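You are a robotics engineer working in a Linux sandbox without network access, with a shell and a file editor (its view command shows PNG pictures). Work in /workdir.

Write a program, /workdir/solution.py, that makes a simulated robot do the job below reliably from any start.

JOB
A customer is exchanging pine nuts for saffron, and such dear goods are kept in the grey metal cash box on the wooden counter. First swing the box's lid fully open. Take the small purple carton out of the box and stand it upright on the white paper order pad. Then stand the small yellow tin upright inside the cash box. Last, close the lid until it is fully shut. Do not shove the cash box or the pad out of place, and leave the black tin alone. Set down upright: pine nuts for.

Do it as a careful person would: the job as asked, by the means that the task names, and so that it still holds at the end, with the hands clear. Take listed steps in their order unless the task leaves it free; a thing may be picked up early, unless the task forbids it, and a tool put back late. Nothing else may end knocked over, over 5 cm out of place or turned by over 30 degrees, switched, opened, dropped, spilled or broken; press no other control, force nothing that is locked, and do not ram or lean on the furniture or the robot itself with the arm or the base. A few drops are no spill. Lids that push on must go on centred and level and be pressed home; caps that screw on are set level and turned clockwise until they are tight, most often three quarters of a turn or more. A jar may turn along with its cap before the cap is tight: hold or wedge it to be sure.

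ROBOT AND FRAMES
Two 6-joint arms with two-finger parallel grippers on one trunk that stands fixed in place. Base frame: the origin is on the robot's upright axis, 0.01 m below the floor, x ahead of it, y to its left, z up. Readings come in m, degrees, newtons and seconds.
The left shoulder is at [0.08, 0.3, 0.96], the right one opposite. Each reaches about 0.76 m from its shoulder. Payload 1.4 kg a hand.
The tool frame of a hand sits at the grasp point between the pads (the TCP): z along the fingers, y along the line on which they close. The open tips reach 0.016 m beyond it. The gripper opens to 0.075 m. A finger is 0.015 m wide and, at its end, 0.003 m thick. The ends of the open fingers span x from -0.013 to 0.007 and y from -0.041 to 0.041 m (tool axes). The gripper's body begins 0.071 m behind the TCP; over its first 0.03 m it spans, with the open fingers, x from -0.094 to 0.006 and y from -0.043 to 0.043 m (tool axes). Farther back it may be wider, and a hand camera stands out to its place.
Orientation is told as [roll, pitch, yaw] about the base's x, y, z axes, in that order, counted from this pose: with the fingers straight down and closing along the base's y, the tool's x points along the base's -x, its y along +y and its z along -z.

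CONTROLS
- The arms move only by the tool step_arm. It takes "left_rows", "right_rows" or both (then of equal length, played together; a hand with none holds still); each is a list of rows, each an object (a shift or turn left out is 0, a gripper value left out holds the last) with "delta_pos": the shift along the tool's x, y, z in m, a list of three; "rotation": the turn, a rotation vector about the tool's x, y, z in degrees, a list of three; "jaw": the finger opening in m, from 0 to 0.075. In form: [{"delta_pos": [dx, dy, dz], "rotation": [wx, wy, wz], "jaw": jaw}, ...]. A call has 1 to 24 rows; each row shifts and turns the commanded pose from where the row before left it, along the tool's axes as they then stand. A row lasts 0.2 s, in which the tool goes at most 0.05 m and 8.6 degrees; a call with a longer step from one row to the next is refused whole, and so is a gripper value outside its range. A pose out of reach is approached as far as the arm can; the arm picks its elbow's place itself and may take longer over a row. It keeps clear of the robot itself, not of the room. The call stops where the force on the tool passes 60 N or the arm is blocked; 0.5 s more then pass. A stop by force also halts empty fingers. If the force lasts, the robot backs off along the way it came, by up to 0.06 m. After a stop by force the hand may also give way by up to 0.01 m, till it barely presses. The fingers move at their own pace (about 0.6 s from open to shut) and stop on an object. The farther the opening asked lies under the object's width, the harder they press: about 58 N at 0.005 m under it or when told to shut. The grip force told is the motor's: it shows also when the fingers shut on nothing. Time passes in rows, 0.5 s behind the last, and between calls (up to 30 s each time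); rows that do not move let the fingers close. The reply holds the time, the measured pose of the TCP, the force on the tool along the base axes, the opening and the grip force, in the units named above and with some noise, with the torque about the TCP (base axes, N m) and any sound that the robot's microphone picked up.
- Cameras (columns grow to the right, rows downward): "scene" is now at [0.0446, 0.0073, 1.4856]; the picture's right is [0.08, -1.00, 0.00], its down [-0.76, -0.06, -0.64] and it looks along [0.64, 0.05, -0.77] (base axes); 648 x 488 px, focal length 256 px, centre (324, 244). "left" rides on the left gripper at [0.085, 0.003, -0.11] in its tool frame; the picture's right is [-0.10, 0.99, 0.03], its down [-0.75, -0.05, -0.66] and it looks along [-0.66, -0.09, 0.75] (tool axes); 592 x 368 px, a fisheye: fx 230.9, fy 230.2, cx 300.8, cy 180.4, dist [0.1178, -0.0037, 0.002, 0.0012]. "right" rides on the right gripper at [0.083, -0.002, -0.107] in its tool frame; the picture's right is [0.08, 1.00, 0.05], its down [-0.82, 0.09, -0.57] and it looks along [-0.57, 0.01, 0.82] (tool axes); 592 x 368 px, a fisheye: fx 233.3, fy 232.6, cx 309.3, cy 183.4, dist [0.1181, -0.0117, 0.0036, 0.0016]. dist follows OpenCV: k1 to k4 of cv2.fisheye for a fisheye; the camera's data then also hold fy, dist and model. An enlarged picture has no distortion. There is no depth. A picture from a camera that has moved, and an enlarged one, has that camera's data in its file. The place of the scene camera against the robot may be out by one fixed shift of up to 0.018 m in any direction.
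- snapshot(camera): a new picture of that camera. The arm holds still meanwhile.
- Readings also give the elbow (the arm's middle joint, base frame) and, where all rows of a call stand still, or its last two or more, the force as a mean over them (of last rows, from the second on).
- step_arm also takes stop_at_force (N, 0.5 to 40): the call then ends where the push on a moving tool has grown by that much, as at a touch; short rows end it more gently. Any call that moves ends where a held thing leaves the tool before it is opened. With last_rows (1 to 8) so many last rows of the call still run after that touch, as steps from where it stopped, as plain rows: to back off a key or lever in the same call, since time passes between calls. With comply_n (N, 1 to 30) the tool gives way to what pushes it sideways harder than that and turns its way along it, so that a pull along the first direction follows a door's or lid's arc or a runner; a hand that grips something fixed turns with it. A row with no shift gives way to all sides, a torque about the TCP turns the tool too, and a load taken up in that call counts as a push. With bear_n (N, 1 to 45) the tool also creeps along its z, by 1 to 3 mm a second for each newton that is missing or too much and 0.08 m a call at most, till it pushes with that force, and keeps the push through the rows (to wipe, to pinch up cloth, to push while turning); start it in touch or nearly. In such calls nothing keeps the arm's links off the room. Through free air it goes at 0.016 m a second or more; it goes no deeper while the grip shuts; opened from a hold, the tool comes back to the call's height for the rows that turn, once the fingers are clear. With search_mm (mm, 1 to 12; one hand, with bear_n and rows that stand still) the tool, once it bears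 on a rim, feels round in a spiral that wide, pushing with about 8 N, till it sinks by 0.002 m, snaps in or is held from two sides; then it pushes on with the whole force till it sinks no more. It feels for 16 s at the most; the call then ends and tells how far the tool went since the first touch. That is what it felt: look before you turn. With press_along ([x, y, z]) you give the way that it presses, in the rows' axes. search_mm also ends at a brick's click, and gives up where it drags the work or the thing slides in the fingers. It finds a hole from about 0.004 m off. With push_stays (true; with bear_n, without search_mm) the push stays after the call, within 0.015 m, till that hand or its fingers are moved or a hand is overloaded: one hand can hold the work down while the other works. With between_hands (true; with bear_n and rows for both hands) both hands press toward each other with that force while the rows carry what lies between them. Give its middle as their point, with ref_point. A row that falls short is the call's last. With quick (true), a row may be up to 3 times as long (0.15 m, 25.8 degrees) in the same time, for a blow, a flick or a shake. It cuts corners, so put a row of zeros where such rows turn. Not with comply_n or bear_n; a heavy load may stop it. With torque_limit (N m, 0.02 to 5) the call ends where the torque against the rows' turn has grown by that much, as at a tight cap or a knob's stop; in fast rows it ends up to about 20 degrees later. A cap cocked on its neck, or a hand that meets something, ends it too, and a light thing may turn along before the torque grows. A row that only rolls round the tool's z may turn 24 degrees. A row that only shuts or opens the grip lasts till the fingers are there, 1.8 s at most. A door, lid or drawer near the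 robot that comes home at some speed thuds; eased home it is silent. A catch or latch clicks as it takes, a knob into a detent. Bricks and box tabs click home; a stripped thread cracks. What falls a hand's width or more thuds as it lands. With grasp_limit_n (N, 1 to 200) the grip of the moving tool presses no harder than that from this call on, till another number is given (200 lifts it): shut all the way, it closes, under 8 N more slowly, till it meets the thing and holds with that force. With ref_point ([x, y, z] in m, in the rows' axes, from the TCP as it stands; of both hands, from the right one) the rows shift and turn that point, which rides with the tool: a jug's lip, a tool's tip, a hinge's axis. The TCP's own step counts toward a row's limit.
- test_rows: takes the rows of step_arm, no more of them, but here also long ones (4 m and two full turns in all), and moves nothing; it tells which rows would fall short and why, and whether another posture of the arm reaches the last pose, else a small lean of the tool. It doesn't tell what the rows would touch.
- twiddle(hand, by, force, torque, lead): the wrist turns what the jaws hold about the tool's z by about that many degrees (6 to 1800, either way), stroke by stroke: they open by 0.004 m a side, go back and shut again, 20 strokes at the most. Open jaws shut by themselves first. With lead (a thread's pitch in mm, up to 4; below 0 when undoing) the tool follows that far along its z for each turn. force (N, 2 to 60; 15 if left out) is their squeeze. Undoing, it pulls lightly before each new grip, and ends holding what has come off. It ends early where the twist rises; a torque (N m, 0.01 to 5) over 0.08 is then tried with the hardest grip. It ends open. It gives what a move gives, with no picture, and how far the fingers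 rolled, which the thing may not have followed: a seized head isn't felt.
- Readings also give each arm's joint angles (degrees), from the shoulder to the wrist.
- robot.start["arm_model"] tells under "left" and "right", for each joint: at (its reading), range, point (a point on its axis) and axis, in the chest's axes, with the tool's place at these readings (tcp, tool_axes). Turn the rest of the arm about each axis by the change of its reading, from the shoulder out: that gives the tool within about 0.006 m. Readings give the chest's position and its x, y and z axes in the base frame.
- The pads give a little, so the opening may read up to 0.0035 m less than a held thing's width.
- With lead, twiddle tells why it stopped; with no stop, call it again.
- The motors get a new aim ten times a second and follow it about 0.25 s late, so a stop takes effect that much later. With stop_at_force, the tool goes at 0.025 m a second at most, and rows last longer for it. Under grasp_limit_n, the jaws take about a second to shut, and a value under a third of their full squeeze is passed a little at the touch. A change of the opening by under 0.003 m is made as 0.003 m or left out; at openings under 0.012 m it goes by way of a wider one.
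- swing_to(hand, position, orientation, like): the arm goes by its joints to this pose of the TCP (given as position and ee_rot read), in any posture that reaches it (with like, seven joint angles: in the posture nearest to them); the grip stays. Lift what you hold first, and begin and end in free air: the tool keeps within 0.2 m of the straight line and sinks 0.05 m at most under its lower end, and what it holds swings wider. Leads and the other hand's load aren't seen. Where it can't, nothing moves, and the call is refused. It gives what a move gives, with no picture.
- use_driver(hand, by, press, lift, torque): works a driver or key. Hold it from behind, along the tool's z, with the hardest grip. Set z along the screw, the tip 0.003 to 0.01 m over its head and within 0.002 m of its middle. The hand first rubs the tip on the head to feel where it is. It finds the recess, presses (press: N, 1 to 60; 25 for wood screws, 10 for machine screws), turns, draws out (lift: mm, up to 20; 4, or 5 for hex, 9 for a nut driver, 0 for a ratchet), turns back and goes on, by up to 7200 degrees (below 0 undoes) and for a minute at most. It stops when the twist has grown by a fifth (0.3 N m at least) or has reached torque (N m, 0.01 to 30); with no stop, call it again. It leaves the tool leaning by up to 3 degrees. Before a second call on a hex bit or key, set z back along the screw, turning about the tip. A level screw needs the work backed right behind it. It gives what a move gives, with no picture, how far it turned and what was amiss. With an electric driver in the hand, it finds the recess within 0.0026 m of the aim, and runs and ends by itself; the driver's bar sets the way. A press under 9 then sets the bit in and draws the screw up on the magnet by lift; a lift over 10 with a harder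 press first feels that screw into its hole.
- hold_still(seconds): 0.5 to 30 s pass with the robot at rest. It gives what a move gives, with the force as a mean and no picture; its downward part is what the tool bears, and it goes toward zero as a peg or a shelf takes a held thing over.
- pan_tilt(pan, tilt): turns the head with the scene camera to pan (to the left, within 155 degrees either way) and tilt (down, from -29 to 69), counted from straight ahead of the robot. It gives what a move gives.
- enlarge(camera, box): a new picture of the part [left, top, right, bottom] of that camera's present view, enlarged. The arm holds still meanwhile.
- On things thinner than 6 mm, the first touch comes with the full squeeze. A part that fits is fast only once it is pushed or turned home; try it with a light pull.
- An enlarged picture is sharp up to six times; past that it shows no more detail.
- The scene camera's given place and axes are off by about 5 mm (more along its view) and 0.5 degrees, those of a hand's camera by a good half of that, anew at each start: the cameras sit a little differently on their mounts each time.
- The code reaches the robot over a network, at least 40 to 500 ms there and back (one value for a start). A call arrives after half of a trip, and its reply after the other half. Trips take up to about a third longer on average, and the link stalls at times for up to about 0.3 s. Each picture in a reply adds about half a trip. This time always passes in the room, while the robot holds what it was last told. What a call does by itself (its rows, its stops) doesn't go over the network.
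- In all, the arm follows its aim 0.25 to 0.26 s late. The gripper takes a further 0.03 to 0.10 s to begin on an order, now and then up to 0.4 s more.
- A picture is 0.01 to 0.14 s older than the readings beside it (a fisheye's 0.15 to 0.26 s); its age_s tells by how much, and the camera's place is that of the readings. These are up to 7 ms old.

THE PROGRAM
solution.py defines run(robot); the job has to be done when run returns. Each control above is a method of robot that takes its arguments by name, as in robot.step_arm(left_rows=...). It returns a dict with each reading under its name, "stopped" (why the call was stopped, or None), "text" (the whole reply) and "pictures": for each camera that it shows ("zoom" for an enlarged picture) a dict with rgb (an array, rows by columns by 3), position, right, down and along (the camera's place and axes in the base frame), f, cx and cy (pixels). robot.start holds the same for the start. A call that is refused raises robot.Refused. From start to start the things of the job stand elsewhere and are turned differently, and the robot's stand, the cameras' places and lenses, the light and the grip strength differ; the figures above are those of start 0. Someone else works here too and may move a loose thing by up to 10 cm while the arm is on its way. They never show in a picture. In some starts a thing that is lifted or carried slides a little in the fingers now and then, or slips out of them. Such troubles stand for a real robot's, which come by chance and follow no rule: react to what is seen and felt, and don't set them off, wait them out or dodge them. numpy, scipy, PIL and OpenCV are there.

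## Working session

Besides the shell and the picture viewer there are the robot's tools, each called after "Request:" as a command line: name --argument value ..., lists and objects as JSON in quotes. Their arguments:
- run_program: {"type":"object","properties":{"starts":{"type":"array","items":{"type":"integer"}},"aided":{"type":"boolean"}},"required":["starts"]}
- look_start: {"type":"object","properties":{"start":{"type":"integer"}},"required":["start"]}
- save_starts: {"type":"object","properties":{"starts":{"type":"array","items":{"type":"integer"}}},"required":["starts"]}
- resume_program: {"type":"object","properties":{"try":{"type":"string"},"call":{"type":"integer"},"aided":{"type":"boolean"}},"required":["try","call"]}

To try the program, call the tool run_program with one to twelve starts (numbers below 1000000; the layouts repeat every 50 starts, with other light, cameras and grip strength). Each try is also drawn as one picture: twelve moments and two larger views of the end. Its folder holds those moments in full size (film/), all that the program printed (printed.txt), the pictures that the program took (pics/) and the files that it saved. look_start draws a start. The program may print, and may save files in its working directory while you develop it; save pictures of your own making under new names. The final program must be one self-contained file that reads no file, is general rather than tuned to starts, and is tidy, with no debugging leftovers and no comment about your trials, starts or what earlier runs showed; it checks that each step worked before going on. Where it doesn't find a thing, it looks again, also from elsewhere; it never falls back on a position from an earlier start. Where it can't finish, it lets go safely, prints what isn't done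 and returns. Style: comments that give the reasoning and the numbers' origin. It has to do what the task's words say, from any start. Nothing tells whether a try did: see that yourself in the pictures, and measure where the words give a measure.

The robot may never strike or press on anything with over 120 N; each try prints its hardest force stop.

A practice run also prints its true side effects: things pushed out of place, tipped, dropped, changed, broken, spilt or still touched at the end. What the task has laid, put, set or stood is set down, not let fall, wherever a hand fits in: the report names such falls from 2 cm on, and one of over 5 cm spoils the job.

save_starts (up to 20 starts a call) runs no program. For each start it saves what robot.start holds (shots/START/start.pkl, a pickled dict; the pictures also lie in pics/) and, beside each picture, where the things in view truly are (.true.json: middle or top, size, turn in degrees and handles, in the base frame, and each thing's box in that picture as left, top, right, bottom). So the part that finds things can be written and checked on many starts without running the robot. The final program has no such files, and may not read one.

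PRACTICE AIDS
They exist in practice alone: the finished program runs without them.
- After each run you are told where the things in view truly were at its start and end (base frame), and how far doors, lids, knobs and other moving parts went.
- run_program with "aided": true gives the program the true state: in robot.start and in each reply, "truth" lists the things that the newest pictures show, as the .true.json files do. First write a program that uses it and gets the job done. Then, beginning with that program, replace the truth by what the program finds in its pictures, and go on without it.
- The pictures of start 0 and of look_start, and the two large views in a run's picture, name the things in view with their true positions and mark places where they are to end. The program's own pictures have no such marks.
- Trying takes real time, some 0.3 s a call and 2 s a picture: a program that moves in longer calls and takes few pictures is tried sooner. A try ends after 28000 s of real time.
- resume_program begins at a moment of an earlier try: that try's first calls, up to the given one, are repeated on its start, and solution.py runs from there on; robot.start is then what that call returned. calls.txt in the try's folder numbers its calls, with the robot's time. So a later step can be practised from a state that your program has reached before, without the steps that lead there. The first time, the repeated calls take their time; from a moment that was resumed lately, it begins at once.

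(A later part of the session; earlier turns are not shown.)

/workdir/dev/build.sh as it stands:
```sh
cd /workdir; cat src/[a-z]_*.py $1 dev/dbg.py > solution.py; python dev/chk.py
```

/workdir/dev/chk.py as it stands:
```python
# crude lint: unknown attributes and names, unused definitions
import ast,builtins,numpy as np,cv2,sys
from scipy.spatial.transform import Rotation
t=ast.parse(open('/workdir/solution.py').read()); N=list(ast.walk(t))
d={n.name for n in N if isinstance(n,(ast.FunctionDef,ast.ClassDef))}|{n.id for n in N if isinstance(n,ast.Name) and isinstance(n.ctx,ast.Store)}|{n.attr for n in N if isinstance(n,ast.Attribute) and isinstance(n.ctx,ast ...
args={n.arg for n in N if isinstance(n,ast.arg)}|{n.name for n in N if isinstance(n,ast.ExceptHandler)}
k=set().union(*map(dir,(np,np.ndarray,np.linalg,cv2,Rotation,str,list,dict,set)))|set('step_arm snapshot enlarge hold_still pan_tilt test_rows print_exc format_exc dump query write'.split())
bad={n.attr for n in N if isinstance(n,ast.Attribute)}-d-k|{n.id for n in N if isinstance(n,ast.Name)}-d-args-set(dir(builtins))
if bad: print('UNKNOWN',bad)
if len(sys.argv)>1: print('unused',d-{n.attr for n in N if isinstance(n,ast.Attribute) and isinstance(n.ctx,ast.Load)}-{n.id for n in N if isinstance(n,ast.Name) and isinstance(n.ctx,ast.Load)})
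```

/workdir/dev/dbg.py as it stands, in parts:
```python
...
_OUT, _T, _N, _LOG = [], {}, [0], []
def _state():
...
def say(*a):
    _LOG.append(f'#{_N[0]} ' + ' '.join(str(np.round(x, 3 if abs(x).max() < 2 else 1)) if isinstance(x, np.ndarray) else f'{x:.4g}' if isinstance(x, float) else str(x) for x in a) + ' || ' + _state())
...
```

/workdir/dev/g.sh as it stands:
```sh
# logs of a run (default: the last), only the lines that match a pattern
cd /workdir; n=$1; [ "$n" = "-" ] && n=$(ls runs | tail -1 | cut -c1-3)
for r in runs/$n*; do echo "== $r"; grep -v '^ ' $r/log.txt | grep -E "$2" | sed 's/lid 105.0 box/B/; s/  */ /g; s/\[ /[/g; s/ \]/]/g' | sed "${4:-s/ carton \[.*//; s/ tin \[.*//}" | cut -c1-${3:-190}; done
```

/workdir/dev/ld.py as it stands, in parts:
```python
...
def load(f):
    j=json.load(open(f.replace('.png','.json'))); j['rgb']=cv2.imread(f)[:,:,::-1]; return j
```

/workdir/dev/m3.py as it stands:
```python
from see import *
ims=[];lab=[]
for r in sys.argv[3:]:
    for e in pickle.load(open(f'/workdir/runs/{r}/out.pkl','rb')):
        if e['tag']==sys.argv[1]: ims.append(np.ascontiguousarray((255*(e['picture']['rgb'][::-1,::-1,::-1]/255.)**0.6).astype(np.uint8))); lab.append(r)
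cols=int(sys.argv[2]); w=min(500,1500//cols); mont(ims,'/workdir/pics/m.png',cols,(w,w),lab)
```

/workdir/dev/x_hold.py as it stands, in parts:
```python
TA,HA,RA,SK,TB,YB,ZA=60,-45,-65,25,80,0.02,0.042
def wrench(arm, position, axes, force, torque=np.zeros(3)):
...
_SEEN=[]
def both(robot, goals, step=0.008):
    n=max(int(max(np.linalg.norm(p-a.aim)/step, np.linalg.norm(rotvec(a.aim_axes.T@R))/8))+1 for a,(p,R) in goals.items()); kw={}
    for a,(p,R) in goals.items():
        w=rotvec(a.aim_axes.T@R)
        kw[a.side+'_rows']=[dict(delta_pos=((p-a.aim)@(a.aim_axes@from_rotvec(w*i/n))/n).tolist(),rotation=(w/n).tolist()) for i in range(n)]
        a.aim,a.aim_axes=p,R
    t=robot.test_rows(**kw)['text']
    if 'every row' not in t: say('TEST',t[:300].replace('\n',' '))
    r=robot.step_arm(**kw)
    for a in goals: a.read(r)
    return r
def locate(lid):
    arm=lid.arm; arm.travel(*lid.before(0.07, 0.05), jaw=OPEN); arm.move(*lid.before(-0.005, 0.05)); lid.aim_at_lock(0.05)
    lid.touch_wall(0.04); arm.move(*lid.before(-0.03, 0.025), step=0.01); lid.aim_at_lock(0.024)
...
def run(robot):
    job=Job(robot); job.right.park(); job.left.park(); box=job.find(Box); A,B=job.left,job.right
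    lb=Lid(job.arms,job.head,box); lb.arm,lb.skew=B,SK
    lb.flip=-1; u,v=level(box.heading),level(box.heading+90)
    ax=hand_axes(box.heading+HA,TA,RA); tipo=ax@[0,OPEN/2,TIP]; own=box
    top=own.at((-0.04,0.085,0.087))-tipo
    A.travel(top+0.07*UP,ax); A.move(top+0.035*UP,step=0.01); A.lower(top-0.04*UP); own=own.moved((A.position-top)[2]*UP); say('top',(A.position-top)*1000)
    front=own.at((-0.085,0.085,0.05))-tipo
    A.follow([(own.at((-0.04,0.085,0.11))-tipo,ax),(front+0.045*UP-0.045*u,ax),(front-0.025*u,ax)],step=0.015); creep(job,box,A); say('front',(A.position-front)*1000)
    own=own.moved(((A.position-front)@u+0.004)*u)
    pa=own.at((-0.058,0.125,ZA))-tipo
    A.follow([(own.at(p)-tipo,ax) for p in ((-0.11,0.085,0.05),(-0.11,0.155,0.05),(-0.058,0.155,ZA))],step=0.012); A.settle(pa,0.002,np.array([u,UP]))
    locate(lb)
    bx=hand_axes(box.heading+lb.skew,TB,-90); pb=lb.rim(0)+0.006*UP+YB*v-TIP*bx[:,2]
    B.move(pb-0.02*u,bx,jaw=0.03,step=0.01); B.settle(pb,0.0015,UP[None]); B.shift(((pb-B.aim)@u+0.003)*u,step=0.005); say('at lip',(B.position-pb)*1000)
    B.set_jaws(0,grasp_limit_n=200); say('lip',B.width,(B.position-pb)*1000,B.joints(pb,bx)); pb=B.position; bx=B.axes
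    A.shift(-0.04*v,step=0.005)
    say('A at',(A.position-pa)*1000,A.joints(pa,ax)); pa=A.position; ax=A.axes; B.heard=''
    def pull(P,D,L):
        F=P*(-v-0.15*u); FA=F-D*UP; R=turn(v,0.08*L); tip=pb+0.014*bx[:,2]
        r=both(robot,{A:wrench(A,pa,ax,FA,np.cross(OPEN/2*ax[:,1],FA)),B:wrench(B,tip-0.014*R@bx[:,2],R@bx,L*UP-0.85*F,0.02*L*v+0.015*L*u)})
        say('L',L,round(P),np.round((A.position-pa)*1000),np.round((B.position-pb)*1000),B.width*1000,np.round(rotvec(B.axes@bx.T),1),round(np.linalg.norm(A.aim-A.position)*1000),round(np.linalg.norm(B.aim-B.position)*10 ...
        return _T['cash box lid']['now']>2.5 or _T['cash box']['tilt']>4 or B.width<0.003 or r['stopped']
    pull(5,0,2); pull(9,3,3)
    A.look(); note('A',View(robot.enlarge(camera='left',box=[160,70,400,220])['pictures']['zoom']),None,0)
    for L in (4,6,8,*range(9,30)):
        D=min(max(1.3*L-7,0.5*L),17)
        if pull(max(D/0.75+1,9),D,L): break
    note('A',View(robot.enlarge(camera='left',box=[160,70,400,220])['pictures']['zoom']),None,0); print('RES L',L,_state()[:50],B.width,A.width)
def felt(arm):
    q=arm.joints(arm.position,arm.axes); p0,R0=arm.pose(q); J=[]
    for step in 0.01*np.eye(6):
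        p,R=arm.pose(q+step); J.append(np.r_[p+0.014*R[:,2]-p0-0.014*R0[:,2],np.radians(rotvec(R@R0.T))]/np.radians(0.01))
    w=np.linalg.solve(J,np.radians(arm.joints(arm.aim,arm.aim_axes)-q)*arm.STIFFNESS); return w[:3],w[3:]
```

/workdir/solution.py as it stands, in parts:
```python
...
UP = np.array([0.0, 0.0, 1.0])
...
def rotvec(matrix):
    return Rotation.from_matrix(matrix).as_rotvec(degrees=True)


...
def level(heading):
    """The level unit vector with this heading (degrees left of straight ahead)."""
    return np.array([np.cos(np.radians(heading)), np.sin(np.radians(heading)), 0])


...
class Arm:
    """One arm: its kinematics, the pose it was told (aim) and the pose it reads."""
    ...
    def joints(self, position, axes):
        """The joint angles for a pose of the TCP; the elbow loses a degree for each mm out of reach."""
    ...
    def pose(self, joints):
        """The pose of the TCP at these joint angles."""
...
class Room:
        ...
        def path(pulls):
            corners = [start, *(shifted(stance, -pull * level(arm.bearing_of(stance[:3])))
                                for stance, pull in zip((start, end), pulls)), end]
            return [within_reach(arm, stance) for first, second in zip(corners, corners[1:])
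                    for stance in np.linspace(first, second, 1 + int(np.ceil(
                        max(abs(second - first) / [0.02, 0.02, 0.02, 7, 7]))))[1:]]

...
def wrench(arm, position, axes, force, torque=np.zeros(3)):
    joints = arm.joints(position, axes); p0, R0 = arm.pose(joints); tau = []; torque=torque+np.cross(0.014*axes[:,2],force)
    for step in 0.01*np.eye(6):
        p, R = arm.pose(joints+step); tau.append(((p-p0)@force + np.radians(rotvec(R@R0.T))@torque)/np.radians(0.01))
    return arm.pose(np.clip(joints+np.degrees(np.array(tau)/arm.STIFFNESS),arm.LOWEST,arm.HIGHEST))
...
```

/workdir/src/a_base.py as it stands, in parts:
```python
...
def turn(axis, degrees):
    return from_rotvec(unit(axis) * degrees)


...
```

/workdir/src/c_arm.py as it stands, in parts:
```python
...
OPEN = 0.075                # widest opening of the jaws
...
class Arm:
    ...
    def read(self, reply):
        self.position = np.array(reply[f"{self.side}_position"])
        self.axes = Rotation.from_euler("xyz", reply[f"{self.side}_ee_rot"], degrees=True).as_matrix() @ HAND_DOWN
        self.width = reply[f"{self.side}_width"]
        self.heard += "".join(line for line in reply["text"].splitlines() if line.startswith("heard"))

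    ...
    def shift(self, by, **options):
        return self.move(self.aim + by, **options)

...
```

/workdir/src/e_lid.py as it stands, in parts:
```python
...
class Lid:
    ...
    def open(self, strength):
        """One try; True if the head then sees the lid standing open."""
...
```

```bash
cd /workdir && sh dev/g.sh - '^#[0-9]+ (L |A at|lip|!!|TEST)' 165; cd dev; python m3.py A 4 066_start57 066_start64 066_start65 066_start59
```

```text
== runs/066_start57
#109 lip 0.0084 [-1.2 -1.4 -5.2] [49.2 25.5 121. -45.9 -19.1 -86.5] || lid 0.0 box 6,2 y-1 t0
#110 A at [0.033 1.668 -0.928] [-8.3 16.5 112. -4.2 -27.2 -47.7] || lid 0.0 box 8,0 y-1 t0
#112 L 2 5 [-1. -0. 1.] [-0. 2. 2.] 8.4 [0.5 -0.2 0.5] 27 35 || lid 0.0 box 8,0 y-1 t0
#114 L 3 9 [-2. -2. -0.] [-1. 4. 3.] 8.4 [0.6 -0.4 0.7] 47 59 || lid 0.0 box 8,0 y-1 t0
#119 L 4 9 [-1. -2. 0.] [-1. 4. 3.] 8.4 [0.7 -0.4 0.6] 46 66 || lid 0.0 box 8,0 y-1 t0
#121 L 6 9 [-2. -2. -0.] [-0. 4. 4.] 8.4 [1. -0.5 0.6] 47 83 || lid 0.1 box 8,0 y-1 t0
#123 L 8 9 [-2. -2. -1.] [0. 4. 6.] 8.3 [1.1 -0.7 0.5] 50 101 || lid 0.1 box 8,0 y-1 t0
#125 L 9 9 [-2. -2. -1.] [0. 3. 7.] 8.3 [1.2 -0.7 0.5] 52 110 || lid 0.1 box 8,0 y-1 t0
#127 L 10 9 [-2. -1. -1.] [1. 3. 7.] 8.3 [1.3 -0.8 0.5] 58 119 || lid 0.2 box 8,0 y-1 t0
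#129 L 11 11 [-2. -2. -1.] [0. 4. 8.] 8.3 [1.7 -0.7 0.7] 69 133 || lid 0.2 box 8,0 y-1 t0
#131 L 12 12 [-3. -2. -2.] [0. 5. 12.] 8.1 [2.1 -1.2 0.8] 79 146 || lid 0.2 box 9,0 y-1 t2
#133 L 13 14 [-4. -3. -3.] [0. 6. 16.] 8.1 [2.7 -1.6 1.1] 89 157 || lid 0.2 box 9,1 y0 t4
#135 L 14 16 [-4. -3. -4.] [1. 7. 17.] 8.1 [2.7 -1.8 1.3] 99 172 || lid 0.4 box 9,1 y0 t4
#137 L 15 18 [-5. -5. -4.] [1. 6. 30.] 7.4 [3.3 -3.3 1.] 109 177 || lid 5.0 box 10,-1 y0 t3
== runs/066_start59
#88 lip 0.0091 [-2.1 0.8 1.9] [53. 28.3 116.5 -42.1 -38.2 -82.] || lid -0.0 box 6,-1 y-1 t0
#89 A at [1. -8. -8.1] [-4.8 25.2 91.4 15.9 -42.3 -33.3] || lid -0.0 box 6,-1 y-1 t0
#91 L 2 5 [-6. -7. 1.] [-2. 4. 1.] 9.1 [0.4 -0.2 0.6] 21 28 || lid 0.0 box 6,-1 y-1 t0
#93 L 3 9 [-10. -8. -4.] [-2. 5. 2.] 9.1 [0.6 -0.4 0.8] 41 48 || lid 0.0 box 6,-1 y-1 t0
#98 L 4 9 [-10. -7. -4.] [-2. 5. 3.] 9.1 [0.7 -0.4 0.8] 40 55 || lid 0.0 box 6,-1 y-1 t0
#100 L 6 9 [-22. -11. -8.] [-2. 6. 4.] 9 [1.8 -0.4 0.9] 30 68 || lid 0.0 box 6,-1 y-1 t0
#102 L 8 9 [-39. -32. -9.] [-0. 22. 18.] 8.3 [5.3 -2. 4.3] 7 64 || lid 0.0 box 2,10 y-7 t5
== runs/066_start64
#86 lip 0.009 [-0.1 -0.7 -2.2] [43.8 20.3 137.8 -57.8 -14.3 -87.4] || lid -0.0 box 7,1 y-2 t0
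#87 A at [2.4 2.3 -1.4] [-17.2 9.9 115.7 -3.4 -20.2 -52.8] || lid -0.0 box 7,0 y-2 t0
#89 L 2 5 [-0. -1. 1.] [-2. 3. 1.] 8.7 [1.3 0.3 0.4] 26 33 || lid 0.0 box 7,0 y-2 t0
#91 L 3 9 [-2. -2. 0.] [-2. 4. 2.] 8.7 [1.5 0.2 0.6] 44 57 || lid 0.0 box 7,0 y-2 t0
#96 L 4 9 [-2. -2. 1.] [-2. 4. 2.] 8.7 [1.6 0.2 0.6] 43 64 || lid 0.0 box 7,0 y-2 t0
#98 L 6 9 [-2. -2. 0.] [-2. 4. 3.] 8.7 [1.7 0. 0.5] 43 80 || lid 0.0 box 7,0 y-2 t0
#100 L 8 9 [-2. -2. -0.] [-1. 4. 4.] 8.7 [1.8 -0. 0.5] 46 97 || lid 0.0 box 7,0 y-2 t0
#102 L 9 9 [-2. -2. -0.] [-1. 4. 4.] 8.7 [2. -0.1 0.4] 48 106 || lid 0.1 box 7,0 y-2 t0
#104 L 10 9 [-2. -2. -1.] [-1. 4. 4.] 8.7 [2.1 -0. 0.3] 53 115 || lid 0.1 box 7,0 y-2 t0
#106 L 11 11 [-2. -3. -1.] [-1. 4. 5.] 8.7 [2.2 -0. 0.4] 63 129 || lid 0.1 box 7,0 y-2 t0
#108 L 12 12 [-3. -3. -1.] [-2. 5. 5.] 8.7 [2.4 -0. 0.5] 74 143 || lid 0.1 box 7,0 y-2 t0
#110 L 13 14 [-3. -4. -1.] [-2. 5. 6.] 8.7 [2.6 -0.2 0.5] 84 157 || lid 0.1 box 7,0 y-2 t0
#112 L 14 16 [-4. -4. -2.] [-2. 6. 7.] 8.7 [2.8 -0.1 0.7] 94 171 || lid 0.1 box 7,0 y-2 t0
#114 L 15 18 [-4. -5. -2.] [-2. 6. 8.] 8.7 [3. -0.3 0.8] 104 185 || lid 0.1 box 7,0 y-2 t0
#116 !! stopped in row 2 (right hand): the arm was blocked; the commanded pose is now the measured one [] || lid 0.0 box 5,1 y-2 t0
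#116 L 16 19 [4. 1. -1.] [-3. 4. 1.] 8.7 [1.8 1.1 -0.4] 124 207 || lid 0.0 box 5,1 y-2 t0
== runs/066_start65
#98 lip 0.0084 [1. 1.5 2.8] [67.8 38.7 104.4 -39.3 -43. -80.5] || lid -0.0 box 4,1 y0 t0
#99 A at [7.9 0.9 -3.3] [11.2 0.8 122.6 13.4 -46.7 -27.2] || lid 0.0 box 4,1 y0 t0
#101 L 2 5 [-1. -0. -0.] [-3. 3. 1.] 8.1 [1.6 0.3 0.4] 24 29 || lid 0.0 box 4,1 y0 t0
#103 L 3 9 [-1. -1. -1.] [-3. 4. 2.] 8.1 [1.8 0.2 0.6] 44 49 || lid 0.0 box 4,1 y0 t0
#108 L 4 9 [-1. -1. -1.] [-3. 4. 2.] 8.1 [1.8 0.3 0.5] 43 56 || lid 0.0 box 4,1 y0 t0
#110 L 6 9 [-1. -1. -1.] [-3. 3. 3.] 8.1 [2. 0.2 0.4] 45 70 || lid 0.1 box 4,1 y0 t0
#112 L 8 9 [-1. -1. -1.] [-3. 3. 4.] 8.1 [2.2 0.2 0.3] 46 84 || lid 0.1 box 4,1 y0 t0
#114 L 9 9 [-1. -1. -1.] [-3. 3. 4.] 8.1 [2.3 0.2 0.3] 48 92 || lid 0.1 box 4,1 y0 t0
#116 L 10 9 [-1. -1. -1.] [-3. 3. 5.] 8.1 [2.6 0.1 0.2] 51 100 || lid 0.1 box 4,1 y0 t0
#118 L 11 11 [-3. -2. -2.] [-3. 3. 5.] 7.7 [2.8 0.1 0.3] 60 113 || lid 0.1 box 4,1 y0 t0
#120 L 12 12 [-3. -2. -2.] [-3. 4. 6.] 7.7 [3. 0.1 0.3] 69 125 || lid 0.1 box 4,1 y0 t0
#122 L 13 14 [-3. -3. -2.] [-3. 4. 7.] 7.7 [3.1 0.1 0.4] 78 139 || lid 0.2 box 4,1 y0 t0
#124 L 14 16 [-4. -3. -3.] [-3. 5. 8.] 7.7 [3.7 0. 0.5] 87 151 || lid 0.2 box 4,1 y0 t1
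#126 L 15 18 [-4. -4. -4.] [-3. 6. 9.] 8.1 [3.4 -0.2 0.5] 95 164 || lid 0.2 box 4,1 y0 t2
#128 L 16 19 [-4. -5. -4.] [-3. 6. 10.] 8.1 [3.3 -0.4 0.6] 104 177 || lid 0.2 box 4,1 y0 t2
#130 L 17 21 [-6. -6. -5.] [-2. 5. 27.] 7.7 [4.5 -1.3 0.2] 110 176 || lid 5.5 box 4,0 y0 t1
```

View /workdir/pics/m.png

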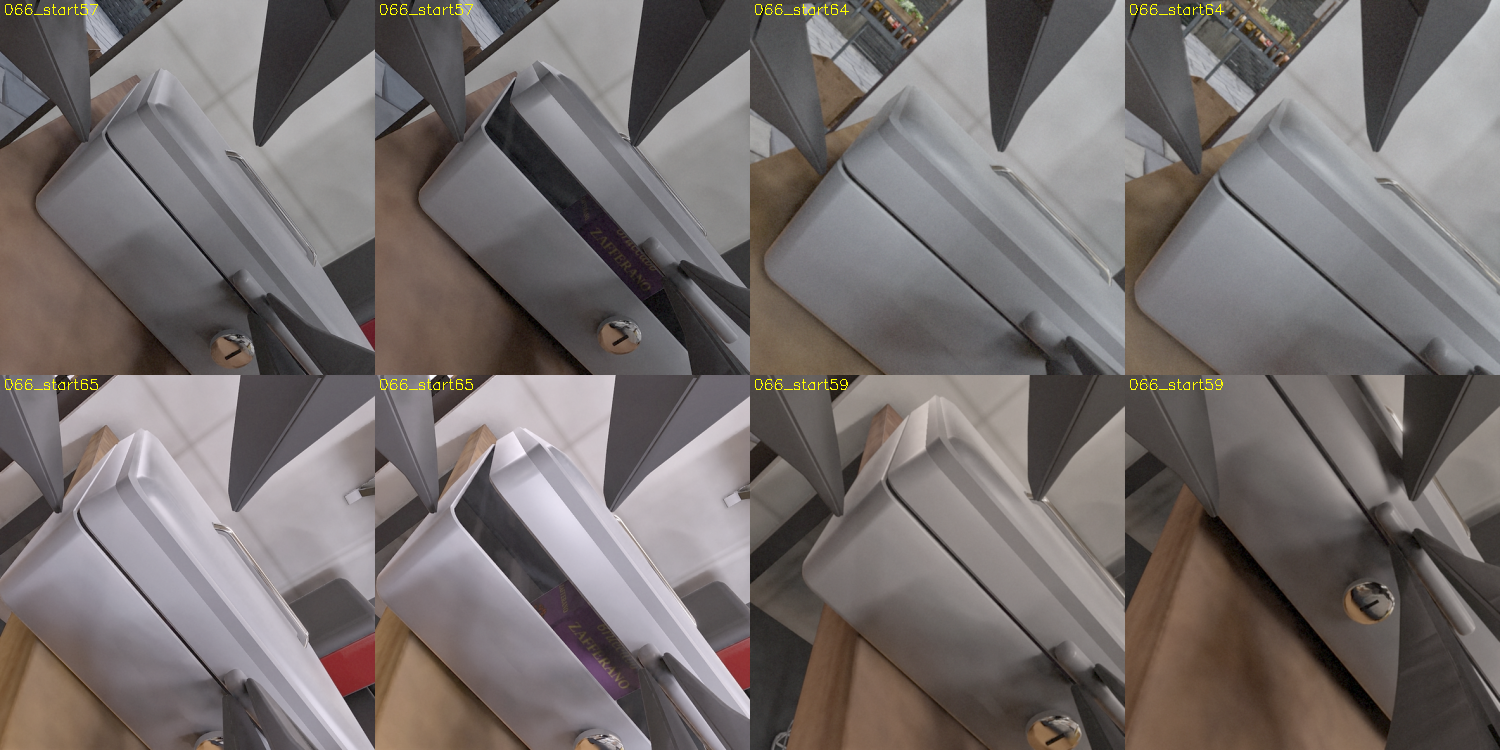

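```bash
cd /workdir && python - <<'E'
s=open('dev/x_hold.py').read()
s=s.replace('TA,HA,RA,SK,TB,YB,ZA=60,-45,-65,25,80,0.02,0.042','TA,HA,RA,SK,TB,YB,ZA=56,-35,-64,22,78,0.024,0.045')
s=s.replace("r=robot.step_arm(**kw)","r=robot.step_arm(quick=True,**kw)")
s=s.replace("F=P*(-v-0.15*u)","F=P*(-v-0.1*u)").replace("max(1.3*L-7,0.5*L),17)","max(1.2*L-6.5,0.5*L),24)").replace("(4,6,8,*range(9,30))","(6,8,10,12,14,*range(15,32))").replace("D/0.75+1","D/0.78+1")
s=s.replace("['tilt']>4","['tilt']>7")
open('dev/x_hold.py','w').write(s)
E
sh dev/build.sh dev/x_hold.py
```

```text
(no output)
```

Request:
run_program --starts '[64,59,60]' --aided true

```text
start 64: the program ran to its end; ended at 98 s after 117 calls; force stops 0; side effects: cash box is still touched; cash box lid is still touched; picture: runs/067_start64/film.png
truly, at the start (base frame, m): cash box lid middle [0.555, -0.036, 0.979], turned to -0.0 degrees (shut 0.0, open 105.0); saffron carton middle [0.536, -0.038, 0.931], turned 95.0 degrees; order pad middle [0.632, -0.275, 0.902], turned 98.0 degrees; pine nut tin middle [0.487, -0.267, 0.928], turned -156.0 degrees; pepper tin middle [0.393, -0.384, 0.928], turned 119.0 degrees; cash box middle [0.558, -0.036, 0.926], turned -85.0 degrees; cash register void key middle [0.616, -0.449, 1.066], slid to -0.0 (shut 0.0, open 0.004); cash register drawer release key middle [0.613, -0.501, 1.066], slid to -0.0 (shut 0.0, open 0.004)
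truly, at the end (base frame, m): cash box lid middle [0.56, -0.034, 0.979], turned to -0.0 degrees (shut 0.0, open 105.0); saffron carton middle [0.541, -0.035, 0.931], turned 93.0 degrees; order pad middle [0.632, -0.275, 0.902], turned 98.0 degrees; pine nut tin middle [0.487, -0.267, 0.928], turned -156.0 degrees; cash box middle [0.562, -0.034, 0.926], turned -87.0 degrees
truly, parts that move: cash box lid turns from 0 (shut) to 105 (open) degrees: -0 at the start, -0 to 0.1 on the way, -0 at the end; cash register void key slides from 0 (shut) to 4 (open) mm: -0 at the start, -0 to -0 on the way, -0 at the end; cash register drawer release key slides from 0 (shut) to 4 (open) mm: -0 at the start, -0 to -0 on the way, -0 at the end; cash register bag key slides from 0 (shut) to 4 (open) mm: -0 at the start, -0 to -0 on the way, -0 at the end; cash register total key slides from 0 (shut) to 4 (open) mm: -0 at the start, -0 to -0 on the way, -0 at the end; cash register juice key slides from 0 (shut) to 4 (open) mm: -0 at the start, -0 to -0 on the way, -0 at the end; cash register chestnuts key slides from 0 (shut) to 4 (open) mm: -0 at the start, -0 to -0 on the way, -0 at the end; cash register drawer slides from 0 (shut) to 240 (open) mm: 0 at the start, 0 to 0 on the way, 0 at the end
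RES L 18 lid -0.0 box 4,2 y-2 t0 0.0093 0.075

start 59: the program ran to its end; ended at 105 s after 117 calls; force stops 0; side effects: cash box is still touched; cash box lid is still touched; picture: runs/067_start59/film.png
truly, at the start (base frame, m): cash box lid middle [0.569, -0.012, 0.987], turned to -0.0 degrees (shut 0.0, open 105.0); saffron carton middle [0.55, -0.008, 0.94], turned 78.0 degrees; order pad middle [0.604, -0.312, 0.91], turned -43.0 degrees; pine nut tin middle [0.379, -0.145, 0.936], turned -16.0 degrees; pepper tin middle [0.388, -0.39, 0.936], turned 93.0 degrees; cash box middle [0.571, -0.012, 0.934], turned -102.0 degrees; cash register void key middle [0.611, -0.491, 1.074], slid to -0.0 (shut 0.0, open 0.004)
truly, at the end (base frame, m): cash box lid middle [0.572, -0.013, 0.987], turned to 0.0 degrees (shut 0.0, open 105.0); saffron carton middle [0.554, -0.009, 0.94], turned 78.0 degrees; order pad middle [0.604, -0.312, 0.91], turned -43.0 degrees; pine nut tin middle [0.379, -0.145, 0.936], turned -16.0 degrees; cash box middle [0.575, -0.014, 0.934], turned -102.0 degrees; pepper tin middle [0.388, -0.39, 0.936], turned 93.0 degrees
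truly, parts that move: cash box lid turns from 0 (shut) to 105 (open) degrees: -0 at the start, -0 to 0.1 on the way, 0 at the end; cash register void key slides from 0 (shut) to 4 (open) mm: -0 at the start, -0 to -0 on the way, -0 at the end; cash register drawer release key slides from 0 (shut) to 4 (open) mm: -0 at the start, -0 to -0 on the way, -0 at the end; cash register total key slides from 0 (shut) to 4 (open) mm: -0 at the start, -0 to -0 on the way, -0 at the end; cash register bag key slides from 0 (shut) to 4 (open) mm: -0 at the start, -0 to -0 on the way, -0 at the end; cash register juice key slides from 0 (shut) to 4 (open) mm: -0 at the start, -0 to -0 on the way, -0 at the end; cash register chestnuts key slides from 0 (shut) to 4 (open) mm: -0 at the start, -0 to -0 on the way, -0 at the end; cash register drawer slides from 0 (shut) to 240 (open) mm: 0 at the start, 0 to 0 on the way, 0 at the end
RES L 19 lid 0.0 box 4,-2 y0 t0 0.0092 0.075

start 60: the program ran to its end; ended at 98 s after 118 calls; force stops 0; side effects: cash box is still touched; cash box lid is still touched; picture: runs/067_start60/film.png
truly, at the start (base frame, m): cash box lid middle [0.551, 0.044, 0.977], turned to -0.0 degrees (shut 0.0, open 105.0); saffron carton middle [0.533, 0.047, 0.931], turned 80.0 degrees; order pad middle [0.553, -0.229, 0.9], turned 89.0 degrees; pine nut tin middle [0.4, -0.175, 0.925], turned 51.0 degrees; pepper tin middle [0.39, -0.324, 0.925], turned 107.0 degrees; cash register drawer release key middle [0.61, -0.446, 1.065], slid to -0.0 (shut 0.0, open 0.004); cash box middle [0.553, 0.043, 0.924], turned -100.0 degrees; cash register void key middle [0.612, -0.394, 1.065], slid to -0.0 (shut 0.0, open 0.004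); cash register total key middle [0.606, -0.55, 1.065], slid to -0.0 (shut 0.0, open 0.004); cash register drawer middle [0.615, -0.544, 0.93], slid to 0.0 (shut 0.0, open 0.24); cash register juice key middle [0.66, -0.448, 1.065], slid to -0.0 (shut 0.0, open 0.004); cash register chestnuts key middle [0.658, -0.5, 1.065], slid to -0.0 (shut 0.0, open 0.004); cash register bag key middle [0.662, -0.396, 1.065], slid to -0.0 (shut 0.0, open 0.004); cash register parsley key middle [0.656, -0.552, 1.065], slid to -0.0 (shut 0.0, open 0.004)
truly, at the end (base frame, m): cash box lid middle [0.556, 0.043, 0.977], turned to 0.0 degrees (shut 0.0, open 105.0); saffron carton middle [0.537, 0.047, 0.931], turned 79.0 degrees; order pad middle [0.553, -0.229, 0.9], turned 89.0 degrees; pine nut tin middle [0.4, -0.175, 0.925], turned 51.0 degrees; cash box middle [0.558, 0.043, 0.924], turned -101.0 degrees; pepper tin middle [0.39, -0.324, 0.925], turned 107.0 degrees
truly, parts that move: cash box lid turns from 0 (shut) to 105 (open) degrees: -0 at the start, -0 to 0.2 on the way, 0 at the end; cash register drawer release key slides from 0 (shut) to 4 (open) mm: -0 at the start, -0 to -0 on the way, -0 at the end; cash register void key slides from 0 (shut) to 4 (open) mm: -0 at the start, -0 to -0 on the way, -0 at the end; cash register total key slides from 0 (shut) to 4 (open) mm: -0 at the start, -0 to -0 on the way, -0 at the end; cash register drawer slides from 0 (shut) to 240 (open) mm: 0 at the start, 0 to 0 on the way, 0 at the end; cash register juice key slides from 0 (shut) to 4 (open) mm: -0 at the start, -0 to -0 on the way, -0 at the end; cash register chestnuts key slides from 0 (shut) to 4 (open) mm: -0 at the start, -0 to -0 on the way, -0 at the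 end; cash register bag key slides from 0 (shut) to 4 (open) mm: -0 at the start, -0 to -0 on the way, -0 at the end
RES L 19 lid 0.0 box 5,0 y-1 t0 0.0092 0.075
```

```bash
cd /workdir && sh dev/g.sh - '^#[0-9]+ (L |A at|lip|!!|TEST)' 165
```

```text
== runs/067_start59
#88 lip 0.0095 [-1.883 -0.113 1.556] [54.1 29. 112.3 -35.1 -41.8 -79.1] || lid -0.0 box 4,-1 y-1 t0
#89 A at [1.3 -7.9 -2.9] [-7.6 22.2 92.9 15.5 -30.8 -40.3] || lid -0.0 box 4,-1 y-1 t0
#91 L 2 5 [-4. -7. 1.] [-2. 4. 1.] 9.4 [0.4 -0.2 0.6] 23 27 || lid 0.0 box 4,-1 y-1 t0
#93 L 3 9 [-5. -8. -0.] [-2. 5. 2.] 9.4 [0.6 -0.3 0.8] 47 48 || lid 0.0 box 4,-1 y-1 t0
#98 L 6 9 [-5. -8. -0.] [-2. 5. 3.] 9.4 [1.2 -0.5 0.6] 47 67 || lid 0.0 box 4,-1 y-1 t0
#100 L 8 9 [-6. -8. -2.] [-2. 5. 4.] 9.4 [1.9 -0.5 0.5] 49 80 || lid 0.0 box 4,-1 y-1 t0
#102 L 10 9 [-10. -7. -8.] [0. 5. 11.] 9 [3.2 -1.3 0.1] 50 89 || lid 0.0 box 5,0 y-1 t2
#104 L 12 11 [-10. -8. -8.] [0. 6. 12.] 9 [3.9 -1.4 0.2] 68 110 || lid 0.1 box 5,0 y-1 t2
#106 L 14 14 [-12. -9. -9.] [-0. 7. 13.] 9 [4.2 -1.4 0.3] 88 134 || lid 0.1 box 5,-1 y-1 t2
#108 L 15 16 [-12. -10. -9.] [0. 7. 14.] 9 [4.4 -1.4 0.5] 97 146 || lid 0.1 box 5,-1 y-1 t2
#110 L 16 17 [-13. -11. -10.] [0. 7. 13.] 9 [4.3 -1.3 0.5] 107 159 || lid 0.1 box 5,-1 y-1 t2
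#112 L 17 19 [-14. -11. -10.] [0. 8. 14.] 9 [4.1 -1.4 0.6] 117 170 || lid 0.1 box 5,-1 y-1 t2
#114 L 18 20 [-14. -12. -10.] [0. 8. 15.] 9.1 [4.2 -1.4 0.7] 126 183 || lid 0.1 box 5,-1 y-1 t2
#116 !! stopped in row 2 (right hand): the arm was blocked; the commanded pose is now the measured one [] || lid 0.0 box 4,-2 y0 t0
#116 L 19 22 [-2. -9. -5.] [-4. 1. 2.] 9.2 [1.7 0.8 -0.7] 150 209 || lid 0.0 box 4,-2 y0 t0
== runs/067_start60
#89 lip 0.009 [-1.1 -0.2 5.1] [60.1 38.4 99.2 -29.7 -47.2 -76.7] || lid -0.0 box 6,0 y-2 t0
#90 A at [3.1 -2.4 -5.8] [-2.1 15.7 101.7 15.5 -34.7 -36.1] || lid -0.0 box 6,0 y-2 t0
#92 L 2 5 [-1. -1. 0.] [-3. 3. 2.] 9 [0.3 -0.3 0.4] 27 26 || lid 0.0 box 6,0 y-2 t0
#94 L 3 9 [-2. -3. -1.] [-3. 4. 2.] 9 [0.4 -0.3 0.7] 50 46 || lid 0.0 box 6,0 y-2 t0
#99 L 6 9 [-2. -3. -1.] [-2. 4. 4.] 9 [0.5 -0.5 0.6] 50 64 || lid 0.0 box 6,0 y-2 t0
#101 L 8 9 [-2. -3. -2.] [-2. 4. 4.] 9.2 [0.6 -0.6 0.5] 52 78 || lid 0.1 box 6,0 y-2 t0
#103 L 10 9 [-2. -3. -2.] [-2. 4. 5.] 9.2 [0.7 -0.7 0.4] 56 92 || lid 0.1 box 6,1 y-2 t0
#105 L 12 11 [-4. -3. -3.] [-2. 4. 7.] 9.2 [0.9 -0.7 0.5] 72 112 || lid 0.1 box 6,1 y-2 t0
#107 L 14 14 [-5. -5. -4.] [-2. 5. 8.] 9.2 [1. -0.8 0.6] 91 135 || lid 0.1 box 6,1 y-2 t0
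#109 L 15 16 [-5. -5. -4.] [-2. 5. 8.] 9.2 [1. -0.7 0.6] 101 147 || lid 0.1 box 6,1 y-2 t0
#111 L 16 17 [-5. -6. -5.] [-2. 6. 8.] 9.2 [1.1 -0.7 0.6] 110 159 || lid 0.1 box 6,1 y-2 t0
#113 L 17 19 [-6. -7. -5.] [-2. 6. 9.] 9.2 [1.2 -0.9 0.7] 119 171 || lid 0.2 box 6,1 y-2 t0
#115 L 18 20 [-6. -7. -6.] [-2. 6. 9.] 9.2 [1.2 -0.9 0.7] 127 183 || lid 0.2 box 6,1 y-2 t0
#117 !! stopped in row 2 (right hand): the arm was blocked; the commanded pose is now the measured one [] || lid 0.1 box 5,0 y-1 t0
#117 L 19 22 [6. -3. 0.] [-4. 1. 2.] 9.2 [-0.8 0.5 -0.6] 151 205 || lid 0.1 box 5,0 y-1 t0
== runs/067_start64
#90 lip 0.0096 [0.71 0.114 -0.738] [45.8 20.4 134.7 -52.5 -19.1 -85.8] || lid -0.0 box 7,1 y-2 t0
#91 A at [2.9 3.8 0.4] [-20.9 9.2 113. 2.2 -8.2 -58.4] || lid -0.0 box 7,1 y-2 t0
#93 L 2 5 [-0. -1. 1.] [-2. 4. 1.] 9.3 [1.3 0.1 0.6] 28 33 || lid 0.0 box 7,1 y-2 t0
#95 L 3 9 [-1. -2. 0.] [-2. 5. 2.] 9.3 [1.5 0.1 0.8] 44 57 || lid 0.0 box 7,1 y-2 t0
#100 L 6 9 [-1. -2. 0.] [-2. 5. 3.] 9.3 [1.9 -0.1 0.6] 44 79 || lid 0.0 box 7,1 y-2 t0
#102 L 8 9 [-1. -2. -0.] [-2. 5. 4.] 9.3 [2.1 -0.1 0.6] 46 96 || lid 0.1 box 7,1 y-2 t0
#104 L 10 9 [-2. -2. -1.] [-2. 4. 4.] 9.3 [2.3 -0.1 0.5] 51 113 || lid 0.1 box 7,1 y-2 t0
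#106 L 12 11 [-2. -3. -2.] [-2. 5. 5.] 9.3 [2.7 -0.1 0.5] 66 137 || lid 0.1 box 7,1 y-2 t0
#108 L 14 14 [-3. -4. -2.] [-2. 5. 6.] 9 [3.1 -0.1 0.5] 85 164 || lid 0.1 box 7,1 y-2 t0
#110 L 15 16 [-4. -4. -2.] [-2. 6. 7.] 9 [3.3 -0.1 0.6] 94 178 || lid 0.1 box 7,1 y-2 t0
#112 L 16 17 [-4. -5. -3.] [-2. 6. 8.] 9 [3.6 -0.2 0.7] 103 191 || lid 0.1 box 7,1 y-2 t0
#114 L 17 19 [-6. -6. -7.] [-2. 8. 12.] 9 [3.8 -0.8 1.] 109 201 || lid 0.1 box 8,2 y-1 t2
#116 !! stopped in row 2 (right hand): the arm was blocked; the commanded pose is now the measured one [] || lid 0.0 box 4,2 y-2 t0
#116 L 18 20 [2. 0. -5.] [-4. 4. 1.] 9.3 [1.9 1.5 -0.3] 128 226 || lid 0.0 box 4,2 y-2 t0
```

```bash
cd /workdir && cat > dev/t29.py <<'E'
import sys,pickle; sys.path.insert(0,'/workdir')
from solution import *
class R: start=pickle.load(open('/workdir/shots/0/start.pkl','rb'))
B=Arm(R,'right')
for name,q,hd,L,P,ok in (('59',[54.1,29,112.3,-35.1,-41.8,-79.1],-12,18,20.4,1),('59',[54.1,29,112.3,-35.1,-41.8,-79.1],-12,19,21.9,0),('60',[60.1,38.4,99.2,-29.7,-47.2,-76.7],-10,18,20.4,1),('60',[60.1,38.4,99.2,-29.7,-47.2,-76.7],-10,19,21.9,0),('64',[45.8,20.4,134.7,-52.5,-19.1,-85.8],4,17,18.8,1),('64',[45.8,20.4,134.7,-52.5,-19.1,-85.8],4,18,20.4,0),('64b',[43.8,20.3,137.8,-57.8,-14.3,-87.4],4,15,17.7,1),('64b',[43.8,20.3,137.8,-57.8,-14.3,-87.4],4,16,19.4,0),('64c',[53,29,121.6,-45.7,-47.7,-78.8],4,18,23.5,1),('64c',[53,29,121.6,-45.7,-47.7,-78.8],4,19,25.1,0)):
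    p,a=B.pose(np.array(q)); u,v=level(hd),level(hd+90); F=L*UP+0.85*P*(v+0.1*u)
    p2,a2=wrench(B,p,a,F,0.02*L*v+0.015*L*u); dq=B.joints(p2,a2)-q
    print(name,ok,np.round(dq,1),np.round((p2-p)*1000),round(np.linalg.norm(p2-p)*1000),round(np.linalg.norm(rotvec(a.T@a2)),1),round(np.linalg.norm(F),1))
E
python dev/t29.py; tail -4 runs/067_start60/calls.txt | cut -c1-400
```

```text
59 1 [  3.8  -6.3  -7.4 -23.6  13.5  -2.7] [-27.  69. 185.] 199 39.7 25.1
59 0 [  4.1  -6.6  -7.8 -25.1  14.5  -2.9] [-31.  71. 197.] 212 42.2 26.7
60 1 [  3.6  -6.8  -7.2 -22.5  12.7  -2.7] [-28.  67. 182.] 196 38.4 25.1
60 0 [  3.9  -7.2  -7.7 -23.8  13.8  -2.9] [-33.  69. 194.] 209 40.8 26.7
64 1 [  4.7  -5.7  -6.7 -24.9  14.7  -2.5] [-43.  71. 195.] 212 41.6 23.4
64 0 [  5.1  -6.1  -7.2 -26.5  16.   -2.7] [-50.  74. 207.] 226 44.5 25.1
64b 1 [  4.4  -5.   -6.  -22.3  14.3  -2.2] [-41.  68. 175.] 192 37.9 21.3
64b 0 [  4.8  -5.4  -6.4 -23.9  15.7  -2.3] [-48.  72. 187.] 206 40.9 23.0
64c 1 [  5.9  -5.9  -7.  -20.6  17.   -3. ] [-29. 100. 159.] 190 38.9 27.0
64c 0 [  6.3  -6.2  -7.4 -21.8  18.2  -3.2] [-34. 104. 169.] 202 41.4 28.6
115 96.2 s step_arm
116 96.3 s test_rows
117 97.8 s step_arm
118 98.0 s enlarge
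```

```bash
cd /workdir && python - <<'E'
s=open('dev/x_hold.py').read()
a=s.index('def both('); b=s.index('def locate(')
s=s[:a]+'''def both(robot, seq, **opt):
    kw={}
    for goals in seq:
        for a,(p,R) in goals.items():
            kw.setdefault(a.side+'_rows',[]).append(dict(delta_pos=((p-a.aim)@a.aim_axes).tolist(),rotation=rotvec(a.aim_axes.T@R).tolist())); a.aim,a.aim_axes=p,R
    t=robot.test_rows(**kw)['text']
    if 'fall short' in t: say('TEST',t[:300].replace('\\n',' '))
    r=robot.step_arm(**kw,**opt)
    for a in goals: a.read(r)
    return r
'''+s[b:]
a=s.index("    A.shift(-0.04*v,step=0.005)"); b=s.index('def felt(arm):')
s=s[:a]+'''    def goal_b(P,L):
        R=turn(v,0.08*L); tip=pb+0.014*bx[:,2]
        return wrench(B,tip-0.014*R@bx[:,2],R@bx,L*UP+0.9*P*(v+0.1*u),0.02*L*v+0.015*L*u)
    for L in np.arange(3,16,1.0):
        both(robot,[{B:goal_b(0,L)}]); say('W',L,np.round((B.position-pb)*1000))
        if _T['cash box']['tilt']>2 or _T['cash box lid']['now']>2: break
    both(robot,[{B:goal_b(0,l)} for l in np.linspace(L,1,10)])
    A.shift(-0.045*v,step=0.005)
    say('A at',(A.position-pa)*1000,A.joints(pa,ax)); pa=A.position; ax=A.axes; B.heard=''
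    def goals(L):
        D=max(1.2*L-6,0.5*L); P=D/0.72+1; FA=P*(-v-0.1*u)-D*UP
        return {A:wrench(A,pa,ax,FA,np.cross(OPEN/2*ax[:,1],FA)),B:goal_b(P,L)}
    both(robot,[goals(l) for l in np.arange(2,11.0)]); base=10
    for L in range(12,36,2):
        new=min(L,14); r=both(robot,[goals(l) for l in [*np.linspace(base,L,(L-base)//2+1)[1:],L,L,*np.linspace(L,new,(L-new)//2+1)[1:]]]); base=new
        say('L',L,np.round((A.position-pa)*1000),np.round((B.position-pb)*1000),B.width*1000,np.round(rotvec(B.axes@bx.T),1))
        if _T['cash box lid']['now']>2.5 or _T['cash box']['tilt']>7 or B.width<0.003 or r['stopped']: break
    print('RES L',L,_state()[:50],B.width,A.width)
'''+s[b:]
open('dev/x_hold.py','w').write(s)
E
sh dev/build.sh dev/x_hold.py
```

```text
(no output)
```

Request:
run_program --starts '[64,60,62]' --aided true

```text
start 64: the program ran to its end; ended at 108 s after 125 calls; force stops 0; side effects: cash box is still touched; cash box lid is still touched; picture: runs/068_start64/film.png
truly, at the start (base frame, m): cash box lid middle [0.555, -0.036, 0.979], turned to -0.0 degrees (shut 0.0, open 105.0); saffron carton middle [0.536, -0.038, 0.931], turned 95.0 degrees; order pad middle [0.632, -0.275, 0.902], turned 98.0 degrees; pine nut tin middle [0.487, -0.267, 0.928], turned -156.0 degrees; pepper tin middle [0.393, -0.384, 0.928], turned 119.0 degrees; cash box middle [0.558, -0.036, 0.926], turned -85.0 degrees; cash register void key middle [0.616, -0.449, 1.066], slid to -0.0 (shut 0.0, open 0.004); cash register drawer release key middle [0.613, -0.501, 1.066], slid to -0.0 (shut 0.0, open 0.004)
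truly, at the end (base frame, m): cash box lid middle [0.552, -0.038, 0.979], turned to 0.0 degrees (shut 0.0, open 105.0); saffron carton middle [0.539, -0.036, 0.931], turned 89.0 degrees; order pad middle [0.632, -0.275, 0.902], turned 98.0 degrees; pine nut tin middle [0.487, -0.267, 0.928], turned -156.0 degrees; cash box middle [0.555, -0.038, 0.926], turned -90.0 degrees; pepper tin middle [0.393, -0.384, 0.928], turned 119.0 degrees
truly, parts that move: cash box lid turns from 0 (shut) to 105 (open) degrees: -0 at the start, -0 to 0.1 on the way, 0 at the end; cash register void key slides from 0 (shut) to 4 (open) mm: -0 at the start, -0 to -0 on the way, -0 at the end; cash register drawer release key slides from 0 (shut) to 4 (open) mm: -0 at the start, -0 to -0 on the way, -0 at the end; cash register bag key slides from 0 (shut) to 4 (open) mm: -0 at the start, -0 to -0 on the way, -0 at the end; cash register total key slides from 0 (shut) to 4 (open) mm: -0 at the start, -0 to -0 on the way, -0 at the end; cash register juice key slides from 0 (shut) to 4 (open) mm: -0 at the start, -0 to -0 on the way, -0 at the end; cash register chestnuts key slides from 0 (shut) to 4 (open) mm: -0 at the start, -0 to -0 on the way, -0 at the end; cash register drawer slides from 0 (shut) to 240 (open) mm: 0 at the start, 0 to 0 on the way, 0 at the end
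RES L 24 lid 0.0 box -5,-4 y-5 t0 0.0096 0.075

start 60: the program ran to its end; ended at 101 s after 123 calls; force stops 0; side effects: cash box is still touched; cash box lid is still touched; picture: runs/068_start60/film.png
truly, at the start (base frame, m): cash box lid middle [0.551, 0.044, 0.977], turned to -0.0 degrees (shut 0.0, open 105.0); saffron carton middle [0.533, 0.047, 0.931], turned 80.0 degrees; order pad middle [0.553, -0.229, 0.9], turned 89.0 degrees; pine nut tin middle [0.4, -0.175, 0.925], turned 51.0 degrees; pepper tin middle [0.39, -0.324, 0.925], turned 107.0 degrees; cash register drawer release key middle [0.61, -0.446, 1.065], slid to -0.0 (shut 0.0, open 0.004); cash box middle [0.553, 0.043, 0.924], turned -100.0 degrees; cash register void key middle [0.612, -0.394, 1.065], slid to -0.0 (shut 0.0, open 0.004); cash register total key middle [0.606, -0.55, 1.065], slid to -0.0 (shut 0.0, open 0.004); cash register drawer middle [0.615, -0.544, 0.93], slid to 0.0 (shut 0.0, open 0.24); cash register juice key middle [0.66, -0.448, 1.065], slid to -0.0 (shut 0.0, open 0.004); cash register chestnuts key middle [0.658, -0.5, 1.065], slid to -0.0 (shut 0.0, open 0.004); cash register bag key middle [0.662, -0.396, 1.065], slid to -0.0 (shut 0.0, open 0.004); cash register parsley key middle [0.656, -0.552, 1.065], slid to -0.0 (shut 0.0, open 0.004)
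truly, at the end (base frame, m): cash box lid middle [0.556, 0.041, 0.977], turned to 0.0 degrees (shut 0.0, open 105.0); saffron carton middle [0.538, 0.045, 0.931], turned 79.0 degrees; order pad middle [0.553, -0.229, 0.9], turned 89.0 degrees; pine nut tin middle [0.4, -0.175, 0.925], turned 51.0 degrees; cash box middle [0.559, 0.04, 0.924], turned -101.0 degrees; pepper tin middle [0.39, -0.324, 0.925], turned 107.0 degrees
truly, parts that move: cash box lid turns from 0 (shut) to 105 (open) degrees: -0 at the start, -0 to 0.1 on the way, 0 at the end; cash register drawer release key slides from 0 (shut) to 4 (open) mm: -0 at the start, -0 to -0 on the way, -0 at the end; cash register void key slides from 0 (shut) to 4 (open) mm: -0 at the start, -0 to -0 on the way, -0 at the end; cash register total key slides from 0 (shut) to 4 (open) mm: -0 at the start, -0 to -0 on the way, -0 at the end; cash register drawer slides from 0 (shut) to 240 (open) mm: 0 at the start, 0 to 0 on the way, 0 at the end; cash register juice key slides from 0 (shut) to 4 (open) mm: -0 at the start, -0 to -0 on the way, -0 at the end; cash register chestnuts key slides from 0 (shut) to 4 (open) mm: -0 at the start, -0 to -0 on the way, -0 at the end; cash register bag key slides from 0 (shut) to 4 (open) mm: -0 at the start, -0 to -0 on the way, -0 at the end
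RES L 22 lid 0.0 box 6,-3 y-1 t0 0.009 0.075

start 62: the program ran to its end; ended at 87 s after 104 calls; force stops 0; side effects: cash box is still touched; cash box lid is still touched; picture: runs/068_start62/film.png
truly, at the start (base frame, m): cash box lid middle [0.562, -0.016, 0.975], turned to -0.0 degrees (shut 0.0, open 105.0); saffron carton middle [0.545, -0.014, 0.936], turned 82.0 degrees; order pad middle [0.547, -0.308, 0.906], turned 96.0 degrees; pine nut tin middle [0.412, -0.235, 0.931], turned 105.0 degrees; pepper tin middle [0.395, -0.377, 0.931], turned 99.0 degrees; cash register drawer release key middle [0.6, -0.515, 1.07], slid to -0.0 (shut 0.0, open 0.004); cash register void key middle [0.605, -0.463, 1.07], slid to -0.0 (shut 0.0, open 0.004); cash register total key middle [0.589, -0.618, 1.07], slid to -0.0 (shut 0.0, open 0.004); cash register drawer middle [0.598, -0.613, 0.936], slid to 0.0 (shut 0.0, open 0.24); cash register juice key middle [0.65, -0.52, 1.07], slid to -0.0 (shut 0.0, open 0.004); cash register bag key middle [0.655, -0.468, 1.07], slid to -0.0 (shut 0.0, open 0.004); cash register chestnuts key middle [0.644, -0.572, 1.07], slid to -0.0 (shut 0.0, open 0.004); cash box middle [0.564, -0.017, 0.927], turned -98.0 degrees; cash register parsley key middle [0.639, -0.624, 1.07], slid to -0.0 (shut 0.0, open 0.004)
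truly, at the end (base frame, m): cash box lid middle [0.572, -0.016, 0.984], turned to 5.2 degrees (shut 0.0, open 105.0); saffron carton middle [0.552, -0.013, 0.937], turned 81.0 degrees; order pad middle [0.547, -0.308, 0.906], turned 96.0 degrees; pine nut tin middle [0.412, -0.235, 0.931], turned 105.0 degrees; cash box middle [0.571, -0.016, 0.928], turned -99.0 degrees; pepper tin middle [0.395, -0.377, 0.931], turned 99.0 degrees
truly, parts that move: cash box lid turns from 0 (shut) to 105 (open) degrees: -0 at the start, -0 to 5.2 on the way, 5.2 at the end; cash register drawer release key slides from 0 (shut) to 4 (open) mm: -0 at the start, -0 to -0 on the way, -0 at the end; cash register void key slides from 0 (shut) to 4 (open) mm: -0 at the start, -0 to -0 on the way, -0 at the end; cash register total key slides from 0 (shut) to 4 (open) mm: -0 at the start, -0 to -0 on the way, -0 at the end; cash register drawer slides from 0 (shut) to 240 (open) mm: 0 at the start, 0 to 0 on the way, 0 at the end; cash register juice key slides from 0 (shut) to 4 (open) mm: -0 at the start, -0 to -0 on the way, -0 at the end; cash register bag key slides from 0 (shut) to 4 (open) mm: -0 at the start, -0 to -0 on the way, -0 at the end; cash register chestnuts key slides from 0 (shut) to 4 (open) mm: -0 at the start, -0 to -0 on the way, -0 at the end
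RES L 12 lid 5.2 box 7,1 y-1 t0 0.0071 0.0751
```

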